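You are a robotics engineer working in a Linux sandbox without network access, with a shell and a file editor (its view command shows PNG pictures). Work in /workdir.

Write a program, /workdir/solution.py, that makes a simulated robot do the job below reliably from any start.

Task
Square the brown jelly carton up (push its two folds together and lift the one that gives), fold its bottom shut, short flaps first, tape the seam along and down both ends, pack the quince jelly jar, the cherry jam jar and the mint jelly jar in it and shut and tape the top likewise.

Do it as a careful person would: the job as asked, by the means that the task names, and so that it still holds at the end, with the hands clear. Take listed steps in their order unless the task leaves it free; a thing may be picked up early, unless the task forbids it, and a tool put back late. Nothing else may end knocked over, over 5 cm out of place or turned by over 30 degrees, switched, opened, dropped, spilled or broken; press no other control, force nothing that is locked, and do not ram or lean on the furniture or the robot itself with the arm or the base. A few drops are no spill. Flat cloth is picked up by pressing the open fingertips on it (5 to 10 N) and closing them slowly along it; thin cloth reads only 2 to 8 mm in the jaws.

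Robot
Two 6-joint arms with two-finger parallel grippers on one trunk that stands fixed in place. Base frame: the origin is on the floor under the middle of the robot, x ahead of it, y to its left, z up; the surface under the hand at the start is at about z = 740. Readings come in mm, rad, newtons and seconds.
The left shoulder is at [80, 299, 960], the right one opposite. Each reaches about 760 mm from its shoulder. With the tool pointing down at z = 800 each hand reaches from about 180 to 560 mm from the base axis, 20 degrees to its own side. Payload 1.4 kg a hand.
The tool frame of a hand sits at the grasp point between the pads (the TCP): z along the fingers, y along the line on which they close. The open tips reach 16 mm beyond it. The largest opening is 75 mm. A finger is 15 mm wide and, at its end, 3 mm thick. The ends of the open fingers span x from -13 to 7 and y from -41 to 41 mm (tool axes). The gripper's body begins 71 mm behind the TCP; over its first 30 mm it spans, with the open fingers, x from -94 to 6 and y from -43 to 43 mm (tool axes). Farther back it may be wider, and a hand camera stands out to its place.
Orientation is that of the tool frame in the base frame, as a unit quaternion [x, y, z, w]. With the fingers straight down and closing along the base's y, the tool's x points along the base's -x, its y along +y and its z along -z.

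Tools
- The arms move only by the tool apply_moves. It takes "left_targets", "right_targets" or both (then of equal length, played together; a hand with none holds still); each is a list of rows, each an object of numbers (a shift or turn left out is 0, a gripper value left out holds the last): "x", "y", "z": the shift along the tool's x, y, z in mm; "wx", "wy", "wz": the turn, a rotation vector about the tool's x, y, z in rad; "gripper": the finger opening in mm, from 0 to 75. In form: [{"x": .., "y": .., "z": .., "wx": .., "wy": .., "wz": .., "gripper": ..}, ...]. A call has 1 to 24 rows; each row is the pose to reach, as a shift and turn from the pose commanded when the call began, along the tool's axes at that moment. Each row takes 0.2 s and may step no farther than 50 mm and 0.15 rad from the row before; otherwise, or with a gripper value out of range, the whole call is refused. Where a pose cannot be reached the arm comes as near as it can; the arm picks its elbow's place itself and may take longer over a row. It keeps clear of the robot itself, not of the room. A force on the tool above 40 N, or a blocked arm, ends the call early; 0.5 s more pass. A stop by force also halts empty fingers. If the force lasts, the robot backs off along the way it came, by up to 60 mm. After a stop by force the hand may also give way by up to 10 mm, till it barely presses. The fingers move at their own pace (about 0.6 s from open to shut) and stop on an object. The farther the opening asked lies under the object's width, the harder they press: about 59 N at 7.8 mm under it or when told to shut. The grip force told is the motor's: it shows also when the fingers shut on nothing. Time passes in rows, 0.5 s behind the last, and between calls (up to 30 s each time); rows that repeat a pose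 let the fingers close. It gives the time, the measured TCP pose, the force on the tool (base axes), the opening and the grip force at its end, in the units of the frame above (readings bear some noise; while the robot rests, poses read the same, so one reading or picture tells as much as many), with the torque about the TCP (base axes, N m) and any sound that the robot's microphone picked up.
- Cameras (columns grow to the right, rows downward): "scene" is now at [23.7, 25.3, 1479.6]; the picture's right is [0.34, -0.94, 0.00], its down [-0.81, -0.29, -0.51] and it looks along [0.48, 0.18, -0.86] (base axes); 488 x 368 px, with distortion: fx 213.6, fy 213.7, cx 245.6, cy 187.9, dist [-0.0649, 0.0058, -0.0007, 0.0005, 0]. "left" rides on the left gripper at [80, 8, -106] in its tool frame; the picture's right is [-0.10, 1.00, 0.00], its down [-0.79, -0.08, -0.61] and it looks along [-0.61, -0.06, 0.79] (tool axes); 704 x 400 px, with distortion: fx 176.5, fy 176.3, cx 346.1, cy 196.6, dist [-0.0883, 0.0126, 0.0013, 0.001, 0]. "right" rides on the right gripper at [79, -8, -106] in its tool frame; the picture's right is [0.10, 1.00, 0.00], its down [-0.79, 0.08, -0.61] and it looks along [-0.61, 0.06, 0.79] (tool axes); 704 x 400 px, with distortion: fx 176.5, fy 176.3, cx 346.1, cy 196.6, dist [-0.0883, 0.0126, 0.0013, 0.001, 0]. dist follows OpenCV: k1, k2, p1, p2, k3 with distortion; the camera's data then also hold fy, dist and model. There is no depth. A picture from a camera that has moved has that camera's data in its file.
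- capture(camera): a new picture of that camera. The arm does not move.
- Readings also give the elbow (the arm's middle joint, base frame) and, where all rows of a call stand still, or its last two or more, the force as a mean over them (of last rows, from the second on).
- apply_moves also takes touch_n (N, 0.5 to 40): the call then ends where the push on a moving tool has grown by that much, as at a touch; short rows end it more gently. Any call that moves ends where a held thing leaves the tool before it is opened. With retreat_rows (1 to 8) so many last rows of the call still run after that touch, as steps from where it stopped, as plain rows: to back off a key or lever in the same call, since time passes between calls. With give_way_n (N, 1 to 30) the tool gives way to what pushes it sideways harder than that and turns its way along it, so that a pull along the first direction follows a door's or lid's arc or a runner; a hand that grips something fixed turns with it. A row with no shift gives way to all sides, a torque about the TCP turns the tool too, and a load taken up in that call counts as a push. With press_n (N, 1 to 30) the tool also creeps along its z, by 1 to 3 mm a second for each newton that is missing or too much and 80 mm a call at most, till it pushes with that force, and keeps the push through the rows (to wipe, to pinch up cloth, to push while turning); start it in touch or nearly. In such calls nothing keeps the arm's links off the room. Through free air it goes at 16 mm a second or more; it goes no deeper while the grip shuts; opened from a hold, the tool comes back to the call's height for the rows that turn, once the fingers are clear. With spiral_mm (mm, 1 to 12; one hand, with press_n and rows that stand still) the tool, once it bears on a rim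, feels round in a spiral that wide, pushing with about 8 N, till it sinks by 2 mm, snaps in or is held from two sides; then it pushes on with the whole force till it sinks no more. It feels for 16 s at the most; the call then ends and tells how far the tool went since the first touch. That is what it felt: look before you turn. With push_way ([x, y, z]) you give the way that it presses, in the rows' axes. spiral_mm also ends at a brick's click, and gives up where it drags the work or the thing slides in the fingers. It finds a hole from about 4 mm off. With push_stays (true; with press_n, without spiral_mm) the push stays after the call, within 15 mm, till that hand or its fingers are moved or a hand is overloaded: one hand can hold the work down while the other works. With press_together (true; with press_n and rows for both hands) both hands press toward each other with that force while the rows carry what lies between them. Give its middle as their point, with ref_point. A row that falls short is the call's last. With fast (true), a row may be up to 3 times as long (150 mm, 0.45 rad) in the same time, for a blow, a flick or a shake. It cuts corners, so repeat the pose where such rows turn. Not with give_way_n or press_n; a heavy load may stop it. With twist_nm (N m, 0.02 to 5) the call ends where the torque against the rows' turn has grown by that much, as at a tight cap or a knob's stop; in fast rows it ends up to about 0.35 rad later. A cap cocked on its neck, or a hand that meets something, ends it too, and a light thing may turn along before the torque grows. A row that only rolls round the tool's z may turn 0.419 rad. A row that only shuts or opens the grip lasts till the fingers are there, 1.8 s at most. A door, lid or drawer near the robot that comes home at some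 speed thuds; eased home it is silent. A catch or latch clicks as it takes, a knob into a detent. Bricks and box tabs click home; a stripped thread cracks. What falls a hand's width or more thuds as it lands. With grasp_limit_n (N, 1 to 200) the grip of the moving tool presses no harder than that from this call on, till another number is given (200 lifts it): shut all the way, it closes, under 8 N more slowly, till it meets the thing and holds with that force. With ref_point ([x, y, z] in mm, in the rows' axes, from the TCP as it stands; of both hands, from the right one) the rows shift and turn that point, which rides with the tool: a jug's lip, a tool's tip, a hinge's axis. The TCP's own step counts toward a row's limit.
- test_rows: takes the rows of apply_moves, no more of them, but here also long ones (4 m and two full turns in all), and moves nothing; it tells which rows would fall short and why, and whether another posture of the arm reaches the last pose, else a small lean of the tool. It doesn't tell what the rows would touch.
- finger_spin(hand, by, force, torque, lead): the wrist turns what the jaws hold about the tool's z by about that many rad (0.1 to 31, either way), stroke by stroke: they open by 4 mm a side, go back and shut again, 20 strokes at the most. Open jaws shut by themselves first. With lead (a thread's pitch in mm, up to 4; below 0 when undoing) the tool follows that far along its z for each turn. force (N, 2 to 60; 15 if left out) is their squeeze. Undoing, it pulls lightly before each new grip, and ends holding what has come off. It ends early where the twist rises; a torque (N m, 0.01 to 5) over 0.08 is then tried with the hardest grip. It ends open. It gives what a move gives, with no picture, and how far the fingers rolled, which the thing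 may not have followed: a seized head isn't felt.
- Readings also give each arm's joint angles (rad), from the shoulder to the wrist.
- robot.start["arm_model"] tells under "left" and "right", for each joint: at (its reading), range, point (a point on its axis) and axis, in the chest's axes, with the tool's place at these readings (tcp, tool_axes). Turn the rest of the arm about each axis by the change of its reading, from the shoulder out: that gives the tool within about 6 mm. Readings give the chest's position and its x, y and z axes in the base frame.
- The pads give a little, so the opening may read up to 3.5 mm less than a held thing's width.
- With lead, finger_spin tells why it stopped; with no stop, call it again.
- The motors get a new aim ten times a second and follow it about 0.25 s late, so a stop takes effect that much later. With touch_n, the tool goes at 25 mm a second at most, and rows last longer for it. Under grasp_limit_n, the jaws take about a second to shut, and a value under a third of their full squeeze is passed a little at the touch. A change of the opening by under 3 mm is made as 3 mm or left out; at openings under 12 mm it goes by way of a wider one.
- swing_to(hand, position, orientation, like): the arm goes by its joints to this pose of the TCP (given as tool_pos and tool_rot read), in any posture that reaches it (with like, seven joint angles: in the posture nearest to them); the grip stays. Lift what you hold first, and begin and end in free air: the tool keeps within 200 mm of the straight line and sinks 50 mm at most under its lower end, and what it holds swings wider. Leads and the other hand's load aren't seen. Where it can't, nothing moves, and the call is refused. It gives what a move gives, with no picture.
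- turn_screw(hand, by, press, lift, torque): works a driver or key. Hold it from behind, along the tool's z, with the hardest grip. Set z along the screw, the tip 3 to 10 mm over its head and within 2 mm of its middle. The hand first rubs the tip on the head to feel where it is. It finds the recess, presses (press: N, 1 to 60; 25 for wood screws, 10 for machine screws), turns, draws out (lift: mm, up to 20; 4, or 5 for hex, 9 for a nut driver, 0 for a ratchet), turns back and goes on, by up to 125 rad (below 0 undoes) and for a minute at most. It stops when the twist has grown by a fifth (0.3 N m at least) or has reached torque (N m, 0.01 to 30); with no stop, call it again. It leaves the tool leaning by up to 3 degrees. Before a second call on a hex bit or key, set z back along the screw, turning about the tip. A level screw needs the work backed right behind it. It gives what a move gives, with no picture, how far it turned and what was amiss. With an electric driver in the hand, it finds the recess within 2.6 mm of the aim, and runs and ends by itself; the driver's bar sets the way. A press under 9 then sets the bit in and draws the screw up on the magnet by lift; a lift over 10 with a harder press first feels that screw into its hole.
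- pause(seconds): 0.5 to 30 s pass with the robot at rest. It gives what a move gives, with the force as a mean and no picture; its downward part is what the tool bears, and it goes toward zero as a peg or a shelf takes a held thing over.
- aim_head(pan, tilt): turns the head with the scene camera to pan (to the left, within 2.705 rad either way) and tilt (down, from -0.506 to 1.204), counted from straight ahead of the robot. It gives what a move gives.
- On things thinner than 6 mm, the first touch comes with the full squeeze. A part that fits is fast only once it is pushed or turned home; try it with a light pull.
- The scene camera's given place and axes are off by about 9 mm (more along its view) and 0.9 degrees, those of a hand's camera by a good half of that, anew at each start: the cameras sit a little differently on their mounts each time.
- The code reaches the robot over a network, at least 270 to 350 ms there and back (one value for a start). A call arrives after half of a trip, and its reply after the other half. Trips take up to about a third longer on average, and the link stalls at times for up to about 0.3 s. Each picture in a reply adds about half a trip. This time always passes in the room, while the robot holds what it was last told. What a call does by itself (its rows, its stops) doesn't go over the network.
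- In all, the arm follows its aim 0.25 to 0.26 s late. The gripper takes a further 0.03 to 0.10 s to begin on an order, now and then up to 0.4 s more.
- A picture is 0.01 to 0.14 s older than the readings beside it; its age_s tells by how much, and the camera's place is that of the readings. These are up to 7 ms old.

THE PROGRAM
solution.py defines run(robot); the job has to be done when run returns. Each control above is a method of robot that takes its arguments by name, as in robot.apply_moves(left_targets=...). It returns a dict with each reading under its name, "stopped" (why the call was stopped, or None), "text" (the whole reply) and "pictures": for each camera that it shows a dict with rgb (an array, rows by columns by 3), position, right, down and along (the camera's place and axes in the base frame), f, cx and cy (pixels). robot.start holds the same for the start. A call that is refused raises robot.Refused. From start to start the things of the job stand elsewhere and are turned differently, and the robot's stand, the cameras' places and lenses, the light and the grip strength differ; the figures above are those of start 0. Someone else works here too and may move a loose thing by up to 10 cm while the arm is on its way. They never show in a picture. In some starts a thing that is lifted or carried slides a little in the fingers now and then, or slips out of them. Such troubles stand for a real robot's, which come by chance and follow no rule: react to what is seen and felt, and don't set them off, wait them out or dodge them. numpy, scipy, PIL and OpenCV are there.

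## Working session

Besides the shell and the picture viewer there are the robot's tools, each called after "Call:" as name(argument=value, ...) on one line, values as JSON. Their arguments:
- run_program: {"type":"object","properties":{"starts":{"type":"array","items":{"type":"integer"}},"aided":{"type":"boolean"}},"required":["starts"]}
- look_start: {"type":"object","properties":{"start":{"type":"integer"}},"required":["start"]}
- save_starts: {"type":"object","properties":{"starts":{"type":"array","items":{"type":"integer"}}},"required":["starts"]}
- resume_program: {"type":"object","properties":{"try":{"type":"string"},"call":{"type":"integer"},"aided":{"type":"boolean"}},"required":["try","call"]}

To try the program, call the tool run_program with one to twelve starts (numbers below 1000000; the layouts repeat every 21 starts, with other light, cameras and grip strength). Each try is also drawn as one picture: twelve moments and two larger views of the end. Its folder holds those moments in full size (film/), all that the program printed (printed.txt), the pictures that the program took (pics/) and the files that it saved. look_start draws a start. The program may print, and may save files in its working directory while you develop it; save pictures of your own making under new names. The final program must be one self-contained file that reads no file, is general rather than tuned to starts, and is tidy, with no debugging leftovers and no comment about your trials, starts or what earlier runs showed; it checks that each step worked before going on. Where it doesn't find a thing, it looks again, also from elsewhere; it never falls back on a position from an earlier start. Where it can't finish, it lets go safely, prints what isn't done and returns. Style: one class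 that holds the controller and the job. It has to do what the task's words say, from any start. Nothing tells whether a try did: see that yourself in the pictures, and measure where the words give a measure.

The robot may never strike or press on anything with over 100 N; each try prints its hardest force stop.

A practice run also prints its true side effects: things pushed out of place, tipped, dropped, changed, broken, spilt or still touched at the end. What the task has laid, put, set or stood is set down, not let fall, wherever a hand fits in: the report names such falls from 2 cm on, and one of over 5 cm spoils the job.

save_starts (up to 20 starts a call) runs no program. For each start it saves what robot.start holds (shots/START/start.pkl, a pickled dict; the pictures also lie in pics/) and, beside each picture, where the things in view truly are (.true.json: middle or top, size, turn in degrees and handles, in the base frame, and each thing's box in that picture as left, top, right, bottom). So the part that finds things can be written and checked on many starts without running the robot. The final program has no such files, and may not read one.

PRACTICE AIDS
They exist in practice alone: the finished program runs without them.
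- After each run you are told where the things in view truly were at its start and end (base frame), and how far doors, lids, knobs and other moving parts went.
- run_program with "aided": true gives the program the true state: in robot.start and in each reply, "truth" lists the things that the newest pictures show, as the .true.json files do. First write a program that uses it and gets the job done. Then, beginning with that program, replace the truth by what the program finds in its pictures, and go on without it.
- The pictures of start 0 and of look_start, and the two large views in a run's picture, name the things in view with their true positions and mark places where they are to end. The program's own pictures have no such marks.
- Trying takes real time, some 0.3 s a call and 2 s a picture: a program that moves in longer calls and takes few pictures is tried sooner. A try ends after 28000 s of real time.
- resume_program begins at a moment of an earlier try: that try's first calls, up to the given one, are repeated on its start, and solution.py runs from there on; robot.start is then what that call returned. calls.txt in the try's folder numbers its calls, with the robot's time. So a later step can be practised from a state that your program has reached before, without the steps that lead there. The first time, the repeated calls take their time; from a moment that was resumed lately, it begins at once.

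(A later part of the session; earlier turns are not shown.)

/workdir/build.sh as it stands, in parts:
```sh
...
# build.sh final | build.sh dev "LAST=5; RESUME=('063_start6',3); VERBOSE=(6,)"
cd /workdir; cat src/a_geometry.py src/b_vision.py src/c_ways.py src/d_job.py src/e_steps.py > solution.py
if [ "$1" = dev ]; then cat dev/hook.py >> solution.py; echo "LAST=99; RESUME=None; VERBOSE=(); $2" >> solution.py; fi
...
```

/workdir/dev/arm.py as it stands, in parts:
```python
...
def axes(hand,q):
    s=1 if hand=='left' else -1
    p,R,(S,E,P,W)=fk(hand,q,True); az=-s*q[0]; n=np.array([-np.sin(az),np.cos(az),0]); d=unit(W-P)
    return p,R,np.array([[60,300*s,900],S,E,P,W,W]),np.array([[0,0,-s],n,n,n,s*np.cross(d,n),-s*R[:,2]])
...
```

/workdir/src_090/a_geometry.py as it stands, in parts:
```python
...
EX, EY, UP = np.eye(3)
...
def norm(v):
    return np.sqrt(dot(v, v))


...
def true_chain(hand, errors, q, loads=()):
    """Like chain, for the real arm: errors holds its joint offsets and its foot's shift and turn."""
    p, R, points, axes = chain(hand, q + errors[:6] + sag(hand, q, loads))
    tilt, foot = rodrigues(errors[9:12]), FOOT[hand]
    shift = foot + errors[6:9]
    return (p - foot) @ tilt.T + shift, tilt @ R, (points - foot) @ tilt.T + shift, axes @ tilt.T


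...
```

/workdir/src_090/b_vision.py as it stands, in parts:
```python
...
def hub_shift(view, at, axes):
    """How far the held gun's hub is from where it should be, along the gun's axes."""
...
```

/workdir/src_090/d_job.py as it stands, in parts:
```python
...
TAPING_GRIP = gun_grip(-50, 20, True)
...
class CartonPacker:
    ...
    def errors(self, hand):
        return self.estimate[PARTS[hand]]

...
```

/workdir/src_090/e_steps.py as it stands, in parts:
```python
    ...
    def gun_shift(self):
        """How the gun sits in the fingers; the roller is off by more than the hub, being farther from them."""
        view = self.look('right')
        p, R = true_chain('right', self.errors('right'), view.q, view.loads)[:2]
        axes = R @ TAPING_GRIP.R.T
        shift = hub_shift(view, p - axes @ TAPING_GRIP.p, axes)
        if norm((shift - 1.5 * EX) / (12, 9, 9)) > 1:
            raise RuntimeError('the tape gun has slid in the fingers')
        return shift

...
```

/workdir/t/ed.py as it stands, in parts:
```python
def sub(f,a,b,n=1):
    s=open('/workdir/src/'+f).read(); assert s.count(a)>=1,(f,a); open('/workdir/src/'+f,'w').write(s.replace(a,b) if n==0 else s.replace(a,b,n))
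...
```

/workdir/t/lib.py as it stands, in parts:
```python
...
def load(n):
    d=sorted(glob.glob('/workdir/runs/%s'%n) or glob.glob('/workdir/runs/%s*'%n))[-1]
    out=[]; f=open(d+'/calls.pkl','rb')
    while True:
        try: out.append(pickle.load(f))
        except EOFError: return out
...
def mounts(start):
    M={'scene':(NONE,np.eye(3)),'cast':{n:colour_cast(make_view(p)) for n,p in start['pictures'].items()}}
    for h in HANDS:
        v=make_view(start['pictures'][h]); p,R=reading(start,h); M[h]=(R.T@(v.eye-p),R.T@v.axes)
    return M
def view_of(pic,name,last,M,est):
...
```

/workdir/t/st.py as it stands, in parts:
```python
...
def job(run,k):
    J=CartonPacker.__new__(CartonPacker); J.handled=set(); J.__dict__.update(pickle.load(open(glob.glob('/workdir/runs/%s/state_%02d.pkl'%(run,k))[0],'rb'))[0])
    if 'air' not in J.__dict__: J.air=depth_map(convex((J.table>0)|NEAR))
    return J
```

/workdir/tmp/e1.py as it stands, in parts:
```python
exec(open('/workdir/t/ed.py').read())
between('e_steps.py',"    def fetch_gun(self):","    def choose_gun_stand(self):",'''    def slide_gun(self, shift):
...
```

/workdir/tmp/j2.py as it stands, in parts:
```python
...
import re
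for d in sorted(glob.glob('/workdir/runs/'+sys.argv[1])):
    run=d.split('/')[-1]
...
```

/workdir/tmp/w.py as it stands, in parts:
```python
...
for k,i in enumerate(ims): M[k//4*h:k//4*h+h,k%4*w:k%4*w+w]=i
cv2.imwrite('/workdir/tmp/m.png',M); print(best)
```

Call:
run_program(starts=[174,181,156], aided=true)

```text
start 174: the program ran to its end; ended at 536 s after 267 calls; force stops 0; side effects: none; picture: runs/091_start174/film.png
truly, at the start (base frame, mm): quince jelly jar middle [517.0, 249.0, 776.0], turned 7.0 degrees; brown jelly carton inside top [435.0, 36.0, 818.0], turned -104.0 degrees; cherry jam jar middle [635.0, -6.0, 776.0], turned -33.0 degrees; mint jelly jar middle [336.0, -267.0, 776.0], turned -78.0 degrees; brown jelly carton back bottom flap middle [356.0, -99.0, 751.0], turned to 0.0 degrees (shut 90.0, open 0.0); brown jelly carton left bottom flap middle [404.0, 80.0, 748.0], turned to 0.0 degrees (shut 90.0, open 0.0); brown jelly carton back wall middle [442.0, -121.0, 751.0], turned to 178.0 degrees (shut 90.0, open 0.0); brown jelly carton front bottom flap middle [392.0, 46.0, 742.0], turned to 0.0 degrees (shut 90.0, open 0.0); brown jelly carton left wall middle [487.0, 59.0, 748.0], turned to 2.0 degrees (shut 90.0, open 0.0); brown jelly carton back top flap middle [528.0, -142.0, 751.0], turned to 0.0 degrees (shut 90.0, open 0.0); brown jelly carton left top flap middle [569.0, 38.0, 748.0], turned to 0.0 degrees (shut 90.0, open 0.0); brown jelly carton front top flap middle [564.0, 3.0, 742.0], turned to 0.0 degrees (shut 90.0, open 0.0); blue tape gun middle [539.0, -406.0, 769.0], turned 10.0 degrees
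truly, at the end (base frame, mm): brown jelly carton middle [316.0, 2.0, 866.0], turned -88.0 degrees; quince jelly jar middle [343.0, 546.0, 776.0], turned 154.0 degrees; brown jelly carton inside top [392.0, 4.0, 911.0], turned -88.0 degrees; cherry jam jar middle [459.0, 521.0, 776.0], turned 24.0 degrees; mint jelly jar middle [245.0, -520.0, 776.0], turned -136.0 degrees; blue tape gun middle [438.0, -521.0, 769.0], turned 30.0 degrees; brown jelly carton right wall middle [396.0, -110.0, 866.0], turned to 87.9 degrees (shut 90.0, open 0.0); brown jelly carton left wall middle [389.0, 113.0, 866.0], turned to 87.9 degrees (shut 90.0, open 0.0); brown jelly carton right bottom flap middle [396.0, -72.0, 911.0], turned to 93.1 degrees (shut 90.0, open 0.0); brown jelly carton left bottom flap middle [389.0, 75.0, 912.0], turned to 91.8 degrees (shut 90.0, open 0.0); brown jelly carton right top flap middle [396.0, -110.0, 782.0], turned to -0.0 degrees (shut 90.0, open 0.0); brown jelly carton left top flap middle [389.0, 113.0, 782.0], turned to 0.0 degrees (shut 90.0, open 0.0); brown jelly carton front bottom flap middle [316.0, 2.0, 955.0], turned to 0.1 degrees (shut 90.0, open 0.0)
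truly, parts that move: brown jelly carton back bottom flap turns from 90 (shut) to 0 (open) degrees: 0 at the start, 0 to 0 on the way, 0 at the end; brown jelly carton left bottom flap turns from 90 (shut) to 0 (open) degrees: 0 at the start, 0 to 153.7 on the way, 91.8 at the end; brown jelly carton back wall turns from 90 (shut) to 0 (open) degrees: 178 at the start, 45 to 178 on the way, 92.1 at the end; brown jelly carton front bottom flap turns from 90 (shut) to 0 (open) degrees: 0 at the start, 0 to 0.1 on the way, 0.1 at the end; brown jelly carton left wall turns from 90 (shut) to 0 (open) degrees: 2 at the start, 2 to 135 on the way, 87.9 at the end; brown jelly carton back top flap turns from 90 (shut) to 0 (open) degrees: 0 at the start, 0 to 0 on the way, -0 at the end; brown jelly carton left top flap turns from 90 (shut) to 0 (open) degrees: 0 at the start, 0 to 0 on the way, 0 at the end; brown jelly carton front top flap turns from 90 (shut) to 0 (open) degrees: 0 at the start, 0 to 0.7 on the way, 0.7 at the end

start 181: the program ran to its end; ended at 253 s after 144 calls; force stops 0; side effects: none; picture: runs/091_start181/film.png
truly, at the start (base frame, mm): quince jelly jar middle [332.0, 233.0, 776.0], turned 123.0 degrees; brown jelly carton inside top [474.0, 192.0, 818.0], turned -126.0 degrees; cherry jam jar middle [479.0, 371.0, 776.0], turned 115.0 degrees; mint jelly jar middle [362.0, -189.0, 776.0], turned -76.0 degrees; brown jelly carton back bottom flap middle [350.0, 97.0, 751.0], turned to 0.0 degrees (shut 90.0, open 0.0); brown jelly carton back wall middle [421.0, 44.0, 751.0], turned to 178.0 degrees (shut 90.0, open 0.0); brown jelly carton front bottom flap middle [438.0, 218.0, 742.0], turned to 0.0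 degrees (shut 90.0, open 0.0); brown jelly carton left bottom flap middle [462.0, 244.0, 748.0], turned to 0.0 degrees (shut 90.0, open 0.0); brown jelly carton back top flap middle [493.0, -8.0, 751.0], turned to 0.0 degrees (shut 90.0, open 0.0); brown jelly carton left wall middle [531.0, 194.0, 748.0], turned to 2.0 degrees (shut 90.0, open 0.0); brown jelly carton left top flap middle [599.0, 143.0, 748.0], turned to 0.0 degrees (shut 90.0, open 0.0)
truly, at the end (base frame, mm): quince jelly jar middle [349.0, 534.0, 776.0], turned 176.0 degrees; brown jelly carton inside top [364.0, 51.0, 818.0], turned -88.0 degrees; cherry jam jar middle [249.0, 575.0, 776.0], turned 161.0 degrees; mint jelly jar middle [318.0, -528.0, 776.0], turned -136.0 degrees; brown jelly carton left bottom flap middle [322.0, 84.0, 748.0], turned to 0.0 degrees (shut 90.0, open 0.0); brown jelly carton back bottom flap middle [324.0, -101.0, 751.0], turned to 0.0 degrees (shut 90.0, open 0.0); brown jelly carton left wall middle [407.0, 87.0, 748.0], turned to 2.0 degrees (shut 90.0, open 0.0); blue tape gun middle [589.0, -306.0, 769.0], turned 10.0 degrees; brown jelly carton back wall middle [413.0, -98.0, 751.0], turned to 178.0 degrees (shut 90.0, open 0.0)
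truly, parts that move: brown jelly carton back bottom flap turns from 90 (shut) to 0 (open) degrees: 0 at the start, 0 to 0 on the way, 0 at the end; brown jelly carton back wall turns from 90 (shut) to 0 (open) degrees: 178 at the start, 178 to 178 on the way, 178 at the end; brown jelly carton front bottom flap turns from 90 (shut) to 0 (open) degrees: 0 at the start, 0 to 0.1 on the way, 0.1 at the end; brown jelly carton left bottom flap turns from 90 (shut) to 0 (open) degrees: 0 at the start, 0 to 0 on the way, 0 at the end; brown jelly carton back top flap turns from 90 (shut) to 0 (open) degrees: 0 at the start, 0 to 0 on the way, 0 at the end; brown jelly carton left wall turns from 90 (shut) to 0 (open) degrees: 2 at the start, 2 to 2 on the way, 2 at the end; brown jelly carton left top flap turns from 90 (shut) to 0 (open) degrees: 0 at the start, 0 to 0 on the way, 0 at the end; brown jelly carton front top flap turns from 90 (shut) to 0 (open) degrees: 0 at the start, 0 to 0.1 on the way, 0.1 at the end

start 156: the program ran to its end; ended at 456 s after 256 calls; force stops 0; side effects: none; picture: runs/091_start156/film.png
truly, at the start (base frame, mm): quince jelly jar middle [501.0, 48.0, 776.0], turned 147.0 degrees; brown jelly carton inside top [521.0, -200.0, 818.0], turned -127.0 degrees; cherry jam jar middle [308.0, -180.0, 776.0], turned -93.0 degrees; mint jelly jar middle [299.0, -549.0, 776.0], turned -31.0 degrees; brown jelly carton right bottom flap middle [377.0, -323.0, 744.0], turned to -0.0 degrees (shut 90.0, open 0.0); brown jelly carton back bottom flap middle [395.0, -293.0, 751.0], turned to 0.0 degrees (shut 90.0, open 0.0); brown jelly carton back wall middle [465.0, -347.0, 751.0], turned to 178.0 degrees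 (shut 90.0, open 0.0); brown jelly carton back top flap middle [536.0, -400.0, 751.0], turned to 0.0 degrees (shut 90.0, open 0.0); brown jelly carton front bottom flap middle [486.0, -173.0, 742.0], turned to 0.0 degrees (shut 90.0, open 0.0); brown jelly carton left bottom flap middle [510.0, -148.0, 748.0], turned to 0.0 degrees (shut 90.0, open 0.0); brown jelly carton left wall middle [578.0, -199.0, 748.0], turned to 2.0 degrees (shut 90.0, open 0.0); brown jelly carton left top flap middle [645.0, -251.0, 748.0], turned to 0.0 degrees (shut 90.0, open 0.0); blue tape gun middle [539.0, -706.0, 769.0], turned 10.0 degrees
truly, at the end (base frame, mm): quince jelly jar middle [252.0, 313.0, 776.0], turned -37.0 degrees; brown jelly carton inside top [377.0, 16.0, 818.0], turned -93.0 degrees; cherry jam jar middle [246.0, -449.0, 776.0], turned -158.0 degrees; mint jelly jar middle [299.0, -549.0, 776.0], turned -31.0 degrees; brown jelly carton left bottom flap middle [342.0, 129.0, 819.0], turned to 0.0 degrees (shut 90.0, open 0.0); blue tape gun middle [488.0, -593.0, 769.0], turned 30.0 degrees; brown jelly carton left wall middle [426.0, 125.0, 819.0], turned to 89.7 degrees (shut 90.0, open 0.0); brown jelly carton right bottom flap middle [332.0, -94.0, 818.0], turned to -0.0 degrees (shut 90.0, open 0.0); brown jelly carton right wall middle [416.0, -98.0, 819.0], turned to 89.7 degrees (shut 90.0, open 0.0); brown jelly carton left top flap middle [511.0, 122.0, 819.0], turned to 0.0 degrees (shut 90.0, open 0.0); brown jelly carton back bottom flap middle [333.0, 17.0, 895.0], turned to 0.0 degrees (shut 90.0, open 0.0); brown jelly carton right top flap middle [501.0, -102.0, 818.0], turned to -0.0 degrees (shut 90.0, open 0.0); brown jelly carton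 back wall middle [421.0, 13.0, 895.0], turned to 90.3 degrees (shut 90.0, open 0.0)
truly, parts that move: brown jelly carton right bottom flap turns from 90 (shut) to 0 (open) degrees: -0 at the start, -0 to -0 on the way, -0 at the end; brown jelly carton back bottom flap turns from 90 (shut) to 0 (open) degrees: 0 at the start, 0 to 0 on the way, 0 at the end; brown jelly carton back wall turns from 90 (shut) to 0 (open) degrees: 178 at the start, 45 to 178 on the way, 90.3 at the end; brown jelly carton back top flap turns from 90 (shut) to 0 (open) degrees: 0 at the start, 0 to 0 on the way, 0 at the end; brown jelly carton front bottom flap turns from 90 (shut) to 0 (open) degrees: 0 at the start, 0 to 0.1 on the way, 0.1 at the end; brown jelly carton left bottom flap turns from 90 (shut) to 0 (open) degrees: 0 at the start, 0 to 0 on the way, 0 at the end; brown jelly carton left wall turns from 90 (shut) to 0 (open) degrees: 2 at the start, 2 to 135 on the way, 89.7 at the end; brown jelly carton left top flap turns from 90 (shut) to 0 (open) degrees: 0 at the start, 0 to 0 on the way, 0 at the end
```

```bash
cd /workdir && awk '{printf "%s:%s%s ", $1, substr($4,1,1), (NR%10==0? "("$2")":"")}' runs/090_start174/calls.txt | fold -w 220 | tail -16; echo; ls runs/090_start174/pics | grep scene.png | tr '\n' ' ' | sed 's/_scene.png//g'; cat > t/p2.py <<'EOF'
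# p2.py RUN n... : pictures of a final-build run (scene crop)
import sys,glob,cv2,numpy as np
ims=[];crop=None;cols=3
for a in sys.argv[1:]:
    if '_start' in a: d='/workdir/runs/'+a; continue
    if a.startswith('crop='): crop=eval(a[5:]); continue
    if a.startswith('cols='): cols=int(a[5:]); continue
    f=sorted(f for f in glob.glob(d+'/pics/*.png') if int(f.split('/')[-1].split('_')[0])>=int(a))[0]
    im=cv2.imread(f)
    if 'scene' in f:
        x0,y0,x1,y1=crop or (10,30,485,300); im=im[y0:y1,x0:x1]
    im=cv2.resize(im,(470,int(470*im.shape[0]/im.shape[1])),interpolation=cv2.INTER_CUBIC)
    cv2.putText(im,f.split('/')[-1][:-4],(5,15),0,.5,(0,0,255),1); ims.append(im)
h=max(i.shape[0] for i in ims); M=np.zeros(((len(ims)+cols-1)//cols*h,cols*470,3),np.uint8)
for k,i in enumerate(ims): M[k//cols*h:k//cols*h+i.shape[0],k%cols*470:k%cols*470+470]=i
cv2.imwrite('/workdir/tmp/m.png',M)
EOF
```

```text
117:a 118:a 119:a 120:a(227.6) 121:a 122:c 123:a 124:a 125:a 126:a 127:a 128:a 129:a 130:a(247.8) 131:a 132:a 133:a 134:a 135:a 136:c 137:a 138:a 139:a 140:a(269.0) 141:a 142:a 143:c 144:p 145:c 146:p 147:c 148:a 149:p 1
50:c(284.7) 151:c 152:a 153:a 154:a 155:a 156:a 157:a 158:a 159:a 160:a(300.8) 161:a 162:a 163:c 164:a 165:a 166:p 167:c 168:a 169:a 170:p(322.8) 171:c 172:a 173:p 174:c 175:a 176:p 177:c 178:a 179:p 180:c(340.4) 181:a 1
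82:p 183:c 184:a 185:a 186:p 187:c 188:a 189:a 190:c(362.8) 191:a 192:c 193:a 194:p 195:c 196:a 197:p 198:c 199:a 200:a(384.7) 201:p 202:c 203:a 204:a 205:p 206:c 207:a 208:p 209:c 210:a(405.2) 211:p 212:c 213:a 214:a 21
5:p 216:c 217:a 218:c 219:a 220:c(423.9) 221:p 222:c 223:p 224:c 225:a 226:p 227:c 228:a 229:c 230:p(440.9) 231:c 232:p 233:c 234:a 235:p 236:c 237:c 238:a 239:a 240:a(458.9) 241:c 242:a 243:a 244:a 245:a 246:a 247:a 248
:a 249:a 250:a(471.5) 251:a 252:a 253:a 254:a 255:a 256:a 257:c 258:a 259:a 260:a(490.2) 261:a 262:p 263:a 264:a 265:a 266:c 267:p 268:c 269:p 270:c(509.9) 271:a 272:a 273:c 274:a 275:a 276:a 277:a 278:a 279:a 280:a(542.
3) 281:c 282:a 283:a 284:c 285:a 286:p 287:a 288:a 289:a 290:c(571.9) 291:a 292:c 293:a 294:a 295:a 296:a 297:a 298:c 299:a 300:a(601.8) 301:c 302:a 303:a 304:a 305:a 306:a 307:a 308:a 309:a 310:a(613.1) 311:a 312:a 313:
a 314:a 315:a 316:c 317:a 318:a 319:p 320:c(632.9) 321:a 322:a 323:a 324:a 325:a 326:a 327:a 328:p 329:c 330:p(652.3) 331:a 332:a 333:a 334:a 335:a 336:p 337:a 338:a 339:a 340:s(675.7) 341:a 342:s 343:c 344:a 345:a 346:a
 347:a 348:a 349:a 350:a(700.8) 351:a 352:c 353:p 354:c 355:p 356:c 357:a 358:p 359:c 360:a(720.9) 361:a 362:p 363:c 364:c 365:a 366:a 367:a 368:a 369:a 370:a(736.2) 371:a 372:a 373:a 374:a 375:a 376:c 377:a 378:a 379:c 
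380:a(755.4) 381:a 382:a 383:a 384:a 385:a 386:a 387:a 388:a 389:a 390:a(767.7) 391:a 392:a 393:a 394:c 395:a 396:a 397:p 398:c 399:a 400:a(788.1) 401:a 402:a 403:a 404:a 405:a 406:p 407:c 408:p 409:a 410:a(808.6) 411:a 
412:a 413:a 414:a 415:a 416:a 417:a 418:a 419:c 420:a(835.3) 421:a 422:c 423:a 424:a 425:a 426:a 427:a 428:a 429:a 430:a(849.4) 431:a 432:a 433:a 434:a 435:a 436:a 437:c 438:a 439:a 440:p(869.8) 441:c 442:a 443:a 444:a 4
45:a 446:a 447:a 448:a 449:p 450:c(887.6) 451:p 452:a 453:a 454:a 455:a 456:a 457:a 458:a 459:a 460:a(910.3) 461:a 462:c 463:a 464:a 465:c 466:a 467:a 468:a 469:a 470:a(929.2) 471:a 472:a 473:a 474:a 475:a 476:a 477:a 47
8:a 479:a 480:c(945.4) 481:a 482:a 483:p 484:c 485:a 486:a 487:a 488:a 489:a 490:a(968.1) 491:a 492:p 493:c 494:p 495:a 496:a 497:a 498:a 499:a 500:a(990.1) 501:a 502:a 503:p 504:a 505:a 506:a 507:s 508:c 509:a 510:p(101
2.7) 511:c 512:a 513:a 514:a 515:a 516:a 517:a 518:a 519:a 520:a(1027.0) 521:a 522:a 523:c 524:a 525:a 526:c 527:a 528:a 529:a 530:a(1046.1) 531:a 532:a 533:a 534:a 535:a 536:a 537:a 538:a 539:a 540:a(1063.0) 541:c 542:a
 543:a 544:p 545:c 546:a 547:a 548:a 549:a 550:a(1080.8) 551:a 552:a 553:p 554:c 555:p 556:a 557:a 558:a 559:a 560:a(1106.2) 561:a 562:a 563:a 564:a 565:a 566:c 567:p 568:c 569:p 570:c(1121.5) 571:a 572:c 573:p 574:a 575
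:a 576:a 577:c 578:p 579:c 580:p(1139.6) 581:c 582:a 583:p 584:c 585:a 586:c 587:p 588:c 589:p 590:c(1156.1) 591:a 592:a 593:p 594:c 595:a 596:a 597:c 598:a 599:c 600:p(1177.6) 601:a 602:a 603:a 604:c 605:p 606:c 607:p 6
08:c 609:a 610:a(1195.6) 611:p 612:c 613:a 614:a 615:c 616:p 617:c 618:p 619:c 620:a(1211.8) 621:p 622:c 623:a 624:a 625:p 626:c 627:c 628:a 629:a 630:a(1226.8) 631:a 632:a 633:a 634:a 635:a 636:a 637:a 638:a 639:c 
000 007 039 041 075 077 086 092 099 105 112 149 165 173 181 194 224 226 254 256 265 273 277 294 303 310 318 321 327 329 335 338 353 381 390 402 414 417 432 458 461 476 502 505 520 549 564 567 582 607 613 618 627 638 640 645 656 668 680 
```

```bash
cd /workdir && ls runs/090_start174/pics | grep png | sed 's/.png//' | awk -F_ '$1>=350 && $1<=600' | tr '\n' ' '; echo; sed -n '/^def hub_shift/,/^def taped/p' src/b_vision.py; grep -h "hub_shift" runs/08[89]_*/log.txt | tr -s ' ' | cut -d' ' -f3- | tr '\n' ' ' | fold -w 200; cat runs/090_start174/pics/353_scene.json
```

```text
353_scene 357_right 366_right 381_scene 390_scene 392_left 394_right 397_right 401_right 402_scene 414_scene 417_scene 432_scene 436_right 445_right 458_scene 461_scene 476_scene 480_right 489_right 502_scene 505_scene 520_scene 524_right 533_right 549_scene 552_right 564_scene 567_scene 582_scene 586_right 595_right 
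def hub_shift(view, at, axes):
    """How far the held gun's hub is from where it should be, along the gun's axes."""
    spokes = heading(np.arange(0, 360, 10)) @ axes.T
    hub = at + axes @ HUB
    spokes = spokes[in_picture(view, project(view, hub + 40 * spokes), 8)]

    def score(shift, gap):
        inner, outer = (sample(view.warm, project(view, hub + axes @ shift + (36 + g) * spokes)) for g in (-gap, gap))
        return np.mean(np.tanh(outer / 0.3) - np.tanh(inner / 0.3))

    shift = NONE
    for gap in (9, 4, 1.5):
        shift, fit = climb(lambda shift: score(shift, gap), shift, np.full(3, gap / 3))
    return shift if fit > 0.8 else np.full(3, np.inf)


def taped(view, middle, along, across, span):
[ 4.5 -0. -1.4] [ 2.2 -0.2 -3.1] [ 2.4 -0.3 2.4] [ 3.1 -0.5 1.2] [ 2.5 0.3 -0.9] [1. 0. 0.9] [0.7 0.8 3.4] [-0.3 0.5 2.3] [ 3.1 -0.1 2.2] [ 2.5 -0.1 -0.4] [ 2.9 -0.3 1.8] [ 3.6 -0.1 -0.3] [ 1.7 0.5 -1
.2] [ 2.7 0.2 -1.2] [ 7.2 0.5 -0.8] [-1.3 0. 1.9] [ 3.2 0.4 -0.6] [2.1 0.3 0.9] [ 2.3 0.2 -3. ] [ 1.1 -0.1 5.9] [10.8 -0. 0.6] [ 4.8 1. -0.7] [5.6 0.7 2.1] [ 4.2 -0.4 -10.3] [10.2 -0.7 -2.1] [ 1.4 -0.
4 -5.1] [ 2.9 0.5 -2.5] [ 7.5 0.4 -0.6] [ 0.7 -0.2 4.4] [ 2. -0.2 2.5] [0.4 1.9 0.9] [2.5 1.5 2.2] [3.5 0.3 0.6] [2.5 1. 1.8] [2.2 0.1 0.8] [ 0.9 0.2 -0.4] [ 1.9 1. -1.8] [ 2.6 1.2 -4.9] [ 7. 0.5 -3.2
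] [ 3.4 0.2 -6.9] [1.5 0. 2. ] [0.4 0. 1. ] [ 3.3 -0.2 -0.6] [ 1.6 -0.7 0.3] [1.9 1.6 1.1] [2.9 1.7 2.1] {"position": [30.4, -0.2, 1482.1], "right": [-0.0013, -1.0, 0.0], "down": [-0.8406, 0.0011, -0.5417], "along": [0.5417, -0.0007, -0.8406], "f": 259.2, "cx": 245.6, "cy": 187.9, "fy": 259.3, "dist": [-0.0649, 0.0058, -0.0007, 0.0005, 0], "model": "radial", "age_s": 0.025}
```

```bash
cd /workdir && python3 t/p2.py 090_start174 357 366 445 489 533 595 090_start173 cols=3 $(ls runs/090_start173/pics | grep right.png | awk -F_ '$1>=340 && $1<=420 {print $1}' | tail -6 | tr '\n' ' ')
```

```text
(no output)
```

View /workdir/tmp/m.png

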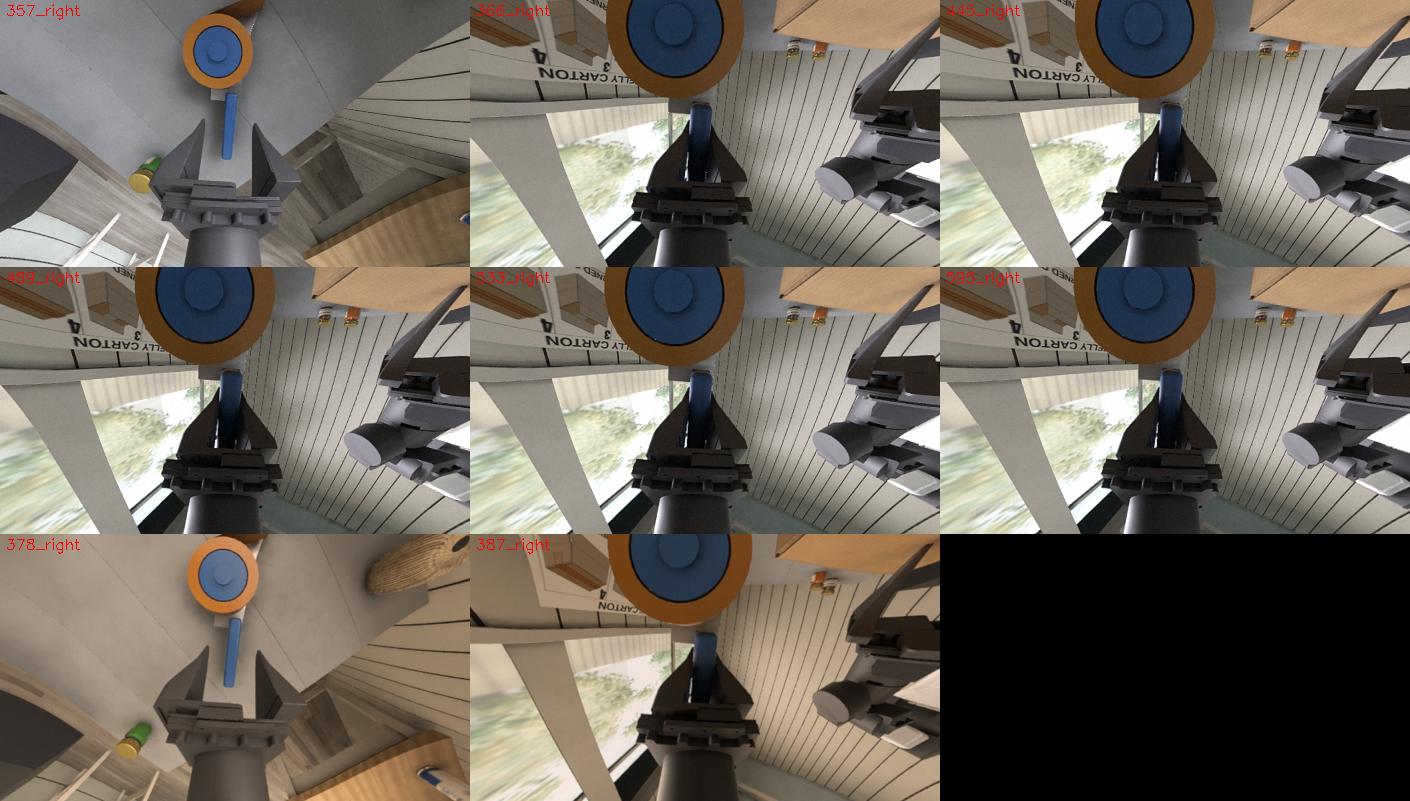

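```bash
cd /workdir && cat > tmp/h1.py <<'EOF'
exec(open('/workdir/t/lib.py').read())
exec(open('/workdir/t/st.py').read())
import json
run='091_start174'; D=load(run); J=job(run,10); M=mounts(D[0][2]); M['left']=J.mounts['left']; M['right']=J.mounts['right']
last=[d[2] for d in D if 'left_tool_pos' in d[2]][-1]
print(np.round(J.errors('right'),3).tolist())
for n in (366,445,489,533,595):
    f='/workdir/runs/090_start174/pics/%d_right'%n
    pic=json.load(open(f+'.json')); pic['rgb']=cv2.imread(f+'.png')[...,::-1].copy()
    v=view_of(pic,'right',last,M,J.estimate)
    p,R=true_chain('right',J.errors('right'),v.q,[])[:2]; axes=R@TAPING_GRIP.R.T
    print(n,hub_shift(v,p-axes@TAPING_GRIP.p,axes))
EOF
python3 tmp/h1.py; grep -n "hub_shift" -B12 -A25 runs/08[89]_*/log.txt | grep -A30 -B14 -- "-10.3" | cut -c1-200 | head -60; grep -n "PARTS\|SPREAD" src/a_geometry.py src/b_vision.py; sed -n '/^def place_camera/,/^def /p' src/b_vision.py
```

```text
[0.012, 0.013, -0.015, 0.025, 0.019, -0.032, 3.711, -1.99, 0.215, 0.003, -0.008, -0.001, 1.591, -1.296, -2.333, -0.002, -0.002, 0.001]
366 [  7.9  -3.1 -13.6]
445 [  7.8  -2.9 -12.1]
489 [  8.8  -2.3 -14.9]
533 [  7.   -3.  -11.8]
595 [  9.   -2.2 -12.1]
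runs/088_start147/log.txt-288-    #610 r [ 561. -483.  860.] lag [-4. -0. -6.] true [444.8   7.  792.1] 149.7 open 89 tilt 0 rt=90
--
runs/088_start149/log.txt-101-    #289 r [ 322. -109. 1034.] lag [-2.  1. -3.] true [435.7  26.  866.3] 153.2 open 87 tilt 0 fb=90 rb=93 bb=90 bt=1 lb=91
runs/088_start149/log.txt-102-    #290 l [378.  51. 939.] lag [-3. -0. -3.] true [435.7  26.  866.3] 153.2 open 87 tilt 0 fb=90 rb=93 bb=90 bt=1 lb=91
runs/088_start149/log.txt-103-  flaps [94. 90.] true [435.7  26.  866.3] 153.2 open 87 tilt 0 fb=90 rb=93 bb=90 bt=1 lb=91
runs/088_start149/log.txt-104-    #293 r [ 599. -357.  860.] lag [ 2. -0. -1.] true [435.5  26.1 866.3] 153.2 open 87 tilt 0 fb=90 rb=93 bb=90 bt=1 lb=91
runs/088_start149/log.txt-105-  #295 pick right [ 612.7 -338.8  764. ] z [0.17, 0.3, -0.94] | cher[440 541 776] blue[ 632 -280  769]y60
runs/088_start149/log.txt-106-    #296 r [ 604. -354.  813.] lag [ 1. -1.  4.] true [435.6  26.  866.4] 153.1 open 87 tilt 0 fb=90 rb=93 bb=90 bt=1 lb=91
runs/088_start149/log.txt-107-    #297 r [ 604. -354.  813.] lag [ 0. -1.  0.] true [435.6  26.  866.4] 153.1 open 87 tilt 0 fb=90 rb=93 bb=90 bt=1 lb=91
runs/088_start149/log.txt-108-    #298 r [ 613. -339.  764.] lag [-1. -1.  1.] true [435.6  26.  866.4] 153.1 open 87 tilt 0 fb=90 rb=93 bb=90 bt=1 lb=91
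runs/088_start149/log.txt-109-    #299 r [ 613. -339.  764.] lag [ 0.  0. -0.] true [435.6  26.  866.4] 153.1 open 87 tilt 0 fb=90 rb=93 bb=90 bt=1 lb=91
runs/088_start149/log.txt-110-    #300 r [ 613. -339.  799.] lag [ 1. -1. -5.] true [435.6  26.  866.4] 153.1 open 87 tilt 0 fb=90 rb=93 bb=90 bt=1 lb=91
runs/088_start149/log.txt-111-    width 21.8
runs/088_start149/log.txt-112-    #302 r [ 623.  -80. 1064.] lag [2. 1. 7.] true [435.6  26.  866.4] 153.1 open 87 tilt 0 fb=90 rb=93 bb=90 bt=1 lb=91
runs/088_start149/log.txt:113:  hub_shift [  4.2  -0.4 -10.3]
runs/088_start149/log.txt-114-TROUBLE #304 the tape gun has slid in the fingers ['seal:2017', 'tape:2052', 'gun_shift:2094']
runs/088_start149/log.txt-115-    #306 l [378.  51. 939.] lag [ 0. -2.  8.] r [ 623.  -80. 1064.] lag [2. 1. 7.] true [437.3  23.5 866.3] 152.6 open 87 tilt 0 fb=79 rb=93 bb=77 lb=91
runs/088_start149/log.txt-116-    #307 l [ 368.   72. 1063.] lag [-2. -0.  1.] true [435.5  24.  866.3] 151.3 open 87 tilt 0 fb=53 rb=93 bb=53 lb=91
runs/088_start149/log.txt-117-    #308 l [ 280.  430. 1000.] lag [ 1.  1. -0.] true [435.5  24.  866.3] 151.3 open 87 tilt 0 fb=53 rb=93 bb=53 lb=91
runs/088_start149/log.txt-118-    #310 r [ 613. -339.  799.] lag [ 5. -0.  6.] true [435.5  23.8 866.2] 151.3 open 87 tilt 0 fb=53 rb=93 bb=53 lb=91
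runs/088_start149/log.txt-119-  #310 release right [ 612.7 -338.8  764. ] width 21.8
runs/088_start149/log.txt-120-    #311 r [ 613. -339.  778.] lag [5. 0. 9.] true [435.5  24.  866.3] 151.3 open 87 tilt 0 fb=53 rb=93 bb=53 lb=91
runs/088_start149/log.txt-121-    #312 r [ 613. -339.  764.] lag [ 6.  0. 10.] true [435.5  24.  866.3] 151.3 open 87 tilt 0 fb=53 rb=93 bb=53 lb=91
runs/088_start149/log.txt-122-    #313 r [ 613. -339.  764.] lag [2. 1. 6.] true [435.5  24.  866.3] 151.3 open 87 tilt 0 fb=53 rb=93 bb=53 lb=91
runs/088_start149/log.txt-123-    #314 r [ 601. -358.  860.] lag [-0.  1. -4.] true [435.5  23.8 866.2] 151.3 open 87 tilt 0 fb=53 rb=93 bb=53 lb=91
runs/088_start149/log.txt-124-    #315 r [ 280. -430. 1000.] lag [ 3. -0. -0.] true [435.2  24.3 866.2] 151.3 open 87 tilt 0 fb=53 bb=53 lb=91
runs/088_start149/log.txt-125-  #316 jars quin[324. 541.] cher[439.6 525.8] mint[317.9 654.8] | quin[323 547 776] cher[440 541 776] mint[315 663 776]
runs/088_start149/log.txt-126-  #316 gun [ 630. -288.  769.] 61 1 | mint[315 663 776]
runs/088_start149/log.txt-127-  flaps [54. 54.] true [435.2  24.3 866.2] 151.3 open 87 tilt 0 fb=53 bb=53 lb=91
runs/088_start149/log.txt-128-    #317 l [427. 106. 994.] lag [-2.  2. -1.] true [435.7  23.9 866.3] 151.3 open 87 tilt 0 fb=53 rb=93 bb=53 lb=91
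runs/088_start149/log.txt-129-    #318 r [361. -34. 994.] lag [ 2. -3. -0.] true [435.7  23.9 866.3] 151.3 open 87 tilt 0 fb=53 rb=93 bb=53 lb=91
runs/088_start149/log.txt-130-    #320 l [416.  87. 971.] lag [-2.  1.  3.] r [372. -15. 971.] lag [ 1. -0.  3.] true [435.7  23.9 866.3] 151.3 open 87 tilt 0 fb=53 rb=93 bb=53 lb=91
runs/088_start149/log.txt-131-    #321 l [415.  85. 968.] lag [-1.  2.  3.] r [373. -13. 968.] lag [ 1. -2.  2.] true [435.7  23.9 866.3] 151.3 open 87 tilt 0 fb=53 rb=93 bb=53 lb=91
runs/088_start149/log.txt-132-    #322 l [415.  85. 968.] lag [-1.  2.  3.] r [373. -13. 968.] lag [-0. -1.  2.] true [435.7  23.9 866.3] 151.3 open 87 tilt 0 fb=53 rb=93 bb=53 lb=91
runs/088_start149/log.txt-133-    #323 l [415.  85. 968.] lag [-1.  2.  3.] r [373. -13. 968.] lag [-0. -1.  2.] true [435.7  23.9 866.3] 151.3 open 87 tilt 0 fb=53 rb=93 bb=53 lb=91
runs/088_start149/log.txt-134-    #324 l [415.  85. 968.] lag [-1.  2.  3.] r [373. -13. 968.] lag [-0. -1.  2.] true [435.7  23.9 866.3] 151.3 open 87 tilt 0 fb=53 rb=93 bb=53 lb=91
runs/088_start149/log.txt-135-    #325 l [415.  85. 968.] lag [-1.  2.  3.] r [373. -13. 968.] lag [-0. -1.  2.] true [435.7  23.9 866.3] 151.3 open 87 tilt 0 fb=53 rb=93 bb=53 lb=91
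runs/088_start149/log.txt-136-    #326 l [413.  81. 963.] lag [-46.  -9. -31.] r [376.  -8. 963.] lag [ -6.  -4. -18.] true [430.5  24.2 866.3] 151.6 open 90 tilt 0 fb=68 ft=1 rb=93 bb=90 lb=91
runs/088_start149/log.txt-137-    #327 l [409.  74. 954.] lag [-16.   3. -16.] r [380.  -2. 954.] lag [ -6.  -5. -15.] true [432.5  27.4 866.3] 151.5 open 90 tilt 0 fb=79 rb=93 bb=83 bt=3 lb=91
runs/088_start149/log.txt-138-    #328 l [407.  70. 944.] lag [-9.  2. -6.] r [382.   3. 944.] lag [-5. -3. -6.] true [432.5  26.9 866.3] 151.7 open 90 tilt 0 fb=83 rb=93 bb=84 bt=3 lb=91
--
runs/088_start149/log.txt-142-    #332 r [ 317. -107. 1033.] lag [-1.  0. -3.] true [431.5  25.5 866.3] 151.5 open 90 tilt 0 fb=90 rb=93 bb=90 bt=1 lb=93
runs/088_start149/log.txt-143-    #333 l [382.  50. 938.] lag [-1.  1. -2.] true [431.5  25.5 866.3] 151.5 open 90 tilt 0 fb=90 rb=93 bb=90 bt=1 lb=93
runs/088_start149/log.txt-144-  flaps [96. 98.] true [431.3  25.6 866.3] 151.6 open 90 tilt 0 fb=90 rb=93 bb=90 bt=1 lb=93
runs/088_start149/log.txt-145-    #336 r [ 610. -360.  860.] lag [-2.  4. -8.] true [431.3  25.6 866.3] 151.6 open 90 tilt 0 fb=90 rb=93 bb=90 bt=1 lb=93
src/b_vision.py:370:PARTS = {'left': np.arange(18), 'right': 18 + np.arange(18), 'scene': 36 + np.arange(6)}
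src/b_vision.py:372:ARM_SPREAD = np.repeat([0.035, 5, 0.02, 1, 0.006], [6, 3, 3, 3, 3])
src/b_vision.py:373:SPREAD = np.r_[ARM_SPREAD, ARM_SPREAD, 5, 5, 9, 0.01, 0.01, 0.01, np.zeros(12)]
src/b_vision.py:378:    errors = estimate[PARTS[view.name]]
src/b_vision.py:417:    active = [k for k in np.r_[PARTS[view.name], CARTON, size:size + 6] if spread[k] > 0]
def place_camera(view, estimate, jitter=np.zeros(6)):
    errors = estimate[PARTS[view.name]]
    p, R = view.told if view.name == 'scene' else true_chain(view.name, errors, view.q, view.loads)[:2]
    twist = rodrigues(errors[-3:] + jitter[3:])
    view.eye = p + R @ (TIP + twist @ (view.mount[0] - TIP) + errors[-6:-3] + jitter[:3])
    view.axes = R @ twist @ view.mount[1]


def camera_mount(views):
```

```bash
cd /workdir && python3 - <<'EOF'
exec(open('/workdir/t/ed.py').read())
sub('e_steps.py','''        if norm((shift - 1.5 * EX) / (12, 9, 9)) > 1:
''','''        if norm((shift - 1.5 * EX) / (12, 9, 9)) > 2.2:
''')
EOF
grep -n "^== " runs/091_start174/log.txt | tail -3; grep -n "^== " runs/091_start156/log.txt | tail -2;  grep -n "HUB\b\|ROLLER =\|HANDLE =\|GUN_BALANCE\|GUN_WEIGHT" src/a_geometry.py src/b_vision.py | head; ./build.sh dev "LAST=11; VERBOSE=(10,); RESUME=('091',10)"
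```

```text
81:== 8 turn it bottom up call 247 t=474 cpu=17
92:== 9 fold the bottom's short flaps call 258 t=506 cpu=18
94:== END call 267 t=535
80:== 7 square the carton up call 227 t=404 cpu=22
86:== END call 256 t=455
src/a_geometry.py:278:GUN_HEIGHT, GUN_WEIGHT = TABLE + 29, 4.7
src/a_geometry.py:279:HANDLE, HUB, ROLLER, GUN_BALANCE = vec(-90, -17.5, 0), vec(35, 9, 24), vec(141.5, -50.5, 0), vec(14, 3, 0)
src/b_vision.py:314:        top = level(handle + R @ (HUB - HANDLE), GUN_HEIGHT + HUB[2])
src/b_vision.py:335:    hub = at + axes @ HUB
2352 solution.py
```

Call:
resume_program(try="091_start174", call=267, aided=true)

```text
start 174: the program ran to its end; ended at 738 s after 86 calls; force stops 0; side effects: none; picture: runs/092_start174/film.png
truly, at the start (base frame, mm): quince jelly jar middle [517.0, 249.0, 776.0], turned 7.0 degrees; brown jelly carton inside top [435.0, 36.0, 818.0], turned -104.0 degrees; cherry jam jar middle [635.0, -6.0, 776.0], turned -33.0 degrees; mint jelly jar middle [336.0, -267.0, 776.0], turned -78.0 degrees; brown jelly carton back bottom flap middle [356.0, -99.0, 751.0], turned to 0.0 degrees (shut 90.0, open 0.0); brown jelly carton left bottom flap middle [404.0, 80.0, 748.0], turned to 0.0 degrees (shut 90.0, open 0.0); brown jelly carton back wall middle [442.0, -121.0, 751.0], turned to 178.0 degrees (shut 90.0, open 0.0); brown jelly carton front bottom flap middle [392.0, 46.0, 742.0], turned to 0.0 degrees (shut 90.0, open 0.0); brown jelly carton left wall middle [487.0, 59.0, 748.0], turned to 2.0 degrees (shut 90.0, open 0.0); brown jelly carton back top flap middle [528.0, -142.0, 751.0], turned to 0.0 degrees (shut 90.0, open 0.0); brown jelly carton left top flap middle [569.0, 38.0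, 748.0], turned to 0.0 degrees (shut 90.0, open 0.0); brown jelly carton front top flap middle [564.0, 3.0, 742.0], turned to 0.0 degrees (shut 90.0, open 0.0); blue tape gun middle [539.0, -406.0, 769.0], turned 10.0 degrees
truly, at the end (base frame, mm): brown jelly carton middle [386.0, -52.0, 866.0], turned -27.0 degrees; quince jelly jar middle [343.0, 546.0, 776.0], turned 154.0 degrees; brown jelly carton inside top [420.0, 17.0, 911.0], turned -27.0 degrees; cherry jam jar middle [459.0, 521.0, 776.0], turned 24.0 degrees; mint jelly jar middle [245.0, -520.0, 776.0], turned -136.0 degrees; blue tape gun middle [441.0, -517.0, 769.0], turned 29.0 degrees; brown jelly carton left wall middle [323.0, 66.0, 866.0], turned to 87.5 degrees (shut 90.0, open 0.0); brown jelly carton left bottom flap middle [357.0, 47.0, 912.0], turned to 91.7 degrees (shut 90.0, open 0.0); brown jelly carton back wall middle [460.0, 82.0, 866.0], turned to 92.5 degrees (shut 90.0, open 0.0); brown jelly carton back bottom flap middle [443.0, 48.0, 917.0], turned to 90.4 degrees (shut 90.0, open 0.0); brown jelly carton front bottom flap middle [403.0, -18.0, 917.0], turned to 90.3 degrees (shut 90.0, open 0.0); brown jelly carton left top flap middle [323.0, 66.0, 782.0], turned to 0.0 degrees (shut 90.0, open 0.0); brown jelly carton front top flap middle [386.0, -52.0, 778.0], turned to 0.5 degrees (shut 90.0, open 0.0)
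truly, parts that move: brown jelly carton back bottom flap turns from 90 (shut) to 0 (open) degrees: 0 at the start, 0 to 90.4 on the way, 90.4 at the end; brown jelly carton left bottom flap turns from 90 (shut) to 0 (open) degrees: 0 at the start, 0 to 153.7 on the way, 91.7 at the end; brown jelly carton back wall turns from 90 (shut) to 0 (open) degrees: 178 at the start, 45 to 178 on the way, 92.5 at the end; brown jelly carton front bottom flap turns from 90 (shut) to 0 (open) degrees: 0 at the start, 0 to 90.4 on the way, 90.3 at the end; brown jelly carton left wall turns from 90 (shut) to 0 (open) degrees: 2 at the start, 2 to 135 on the way, 87.5 at the end; brown jelly carton back top flap turns from 90 (shut) to 0 (open) degrees: 0 at the start, 0 to 2.3 on the way, 0.3 at the end; brown jelly carton left top flap turns from 90 (shut) to 0 (open) degrees: 0 at the start, 0 to 0 on the way, 0 at the end; brown jelly carton front top flap turns from 90 (shut) to 0 (open) degrees: 0 at the start, -1.4 to 1 on the way, 0.5 at the end
```

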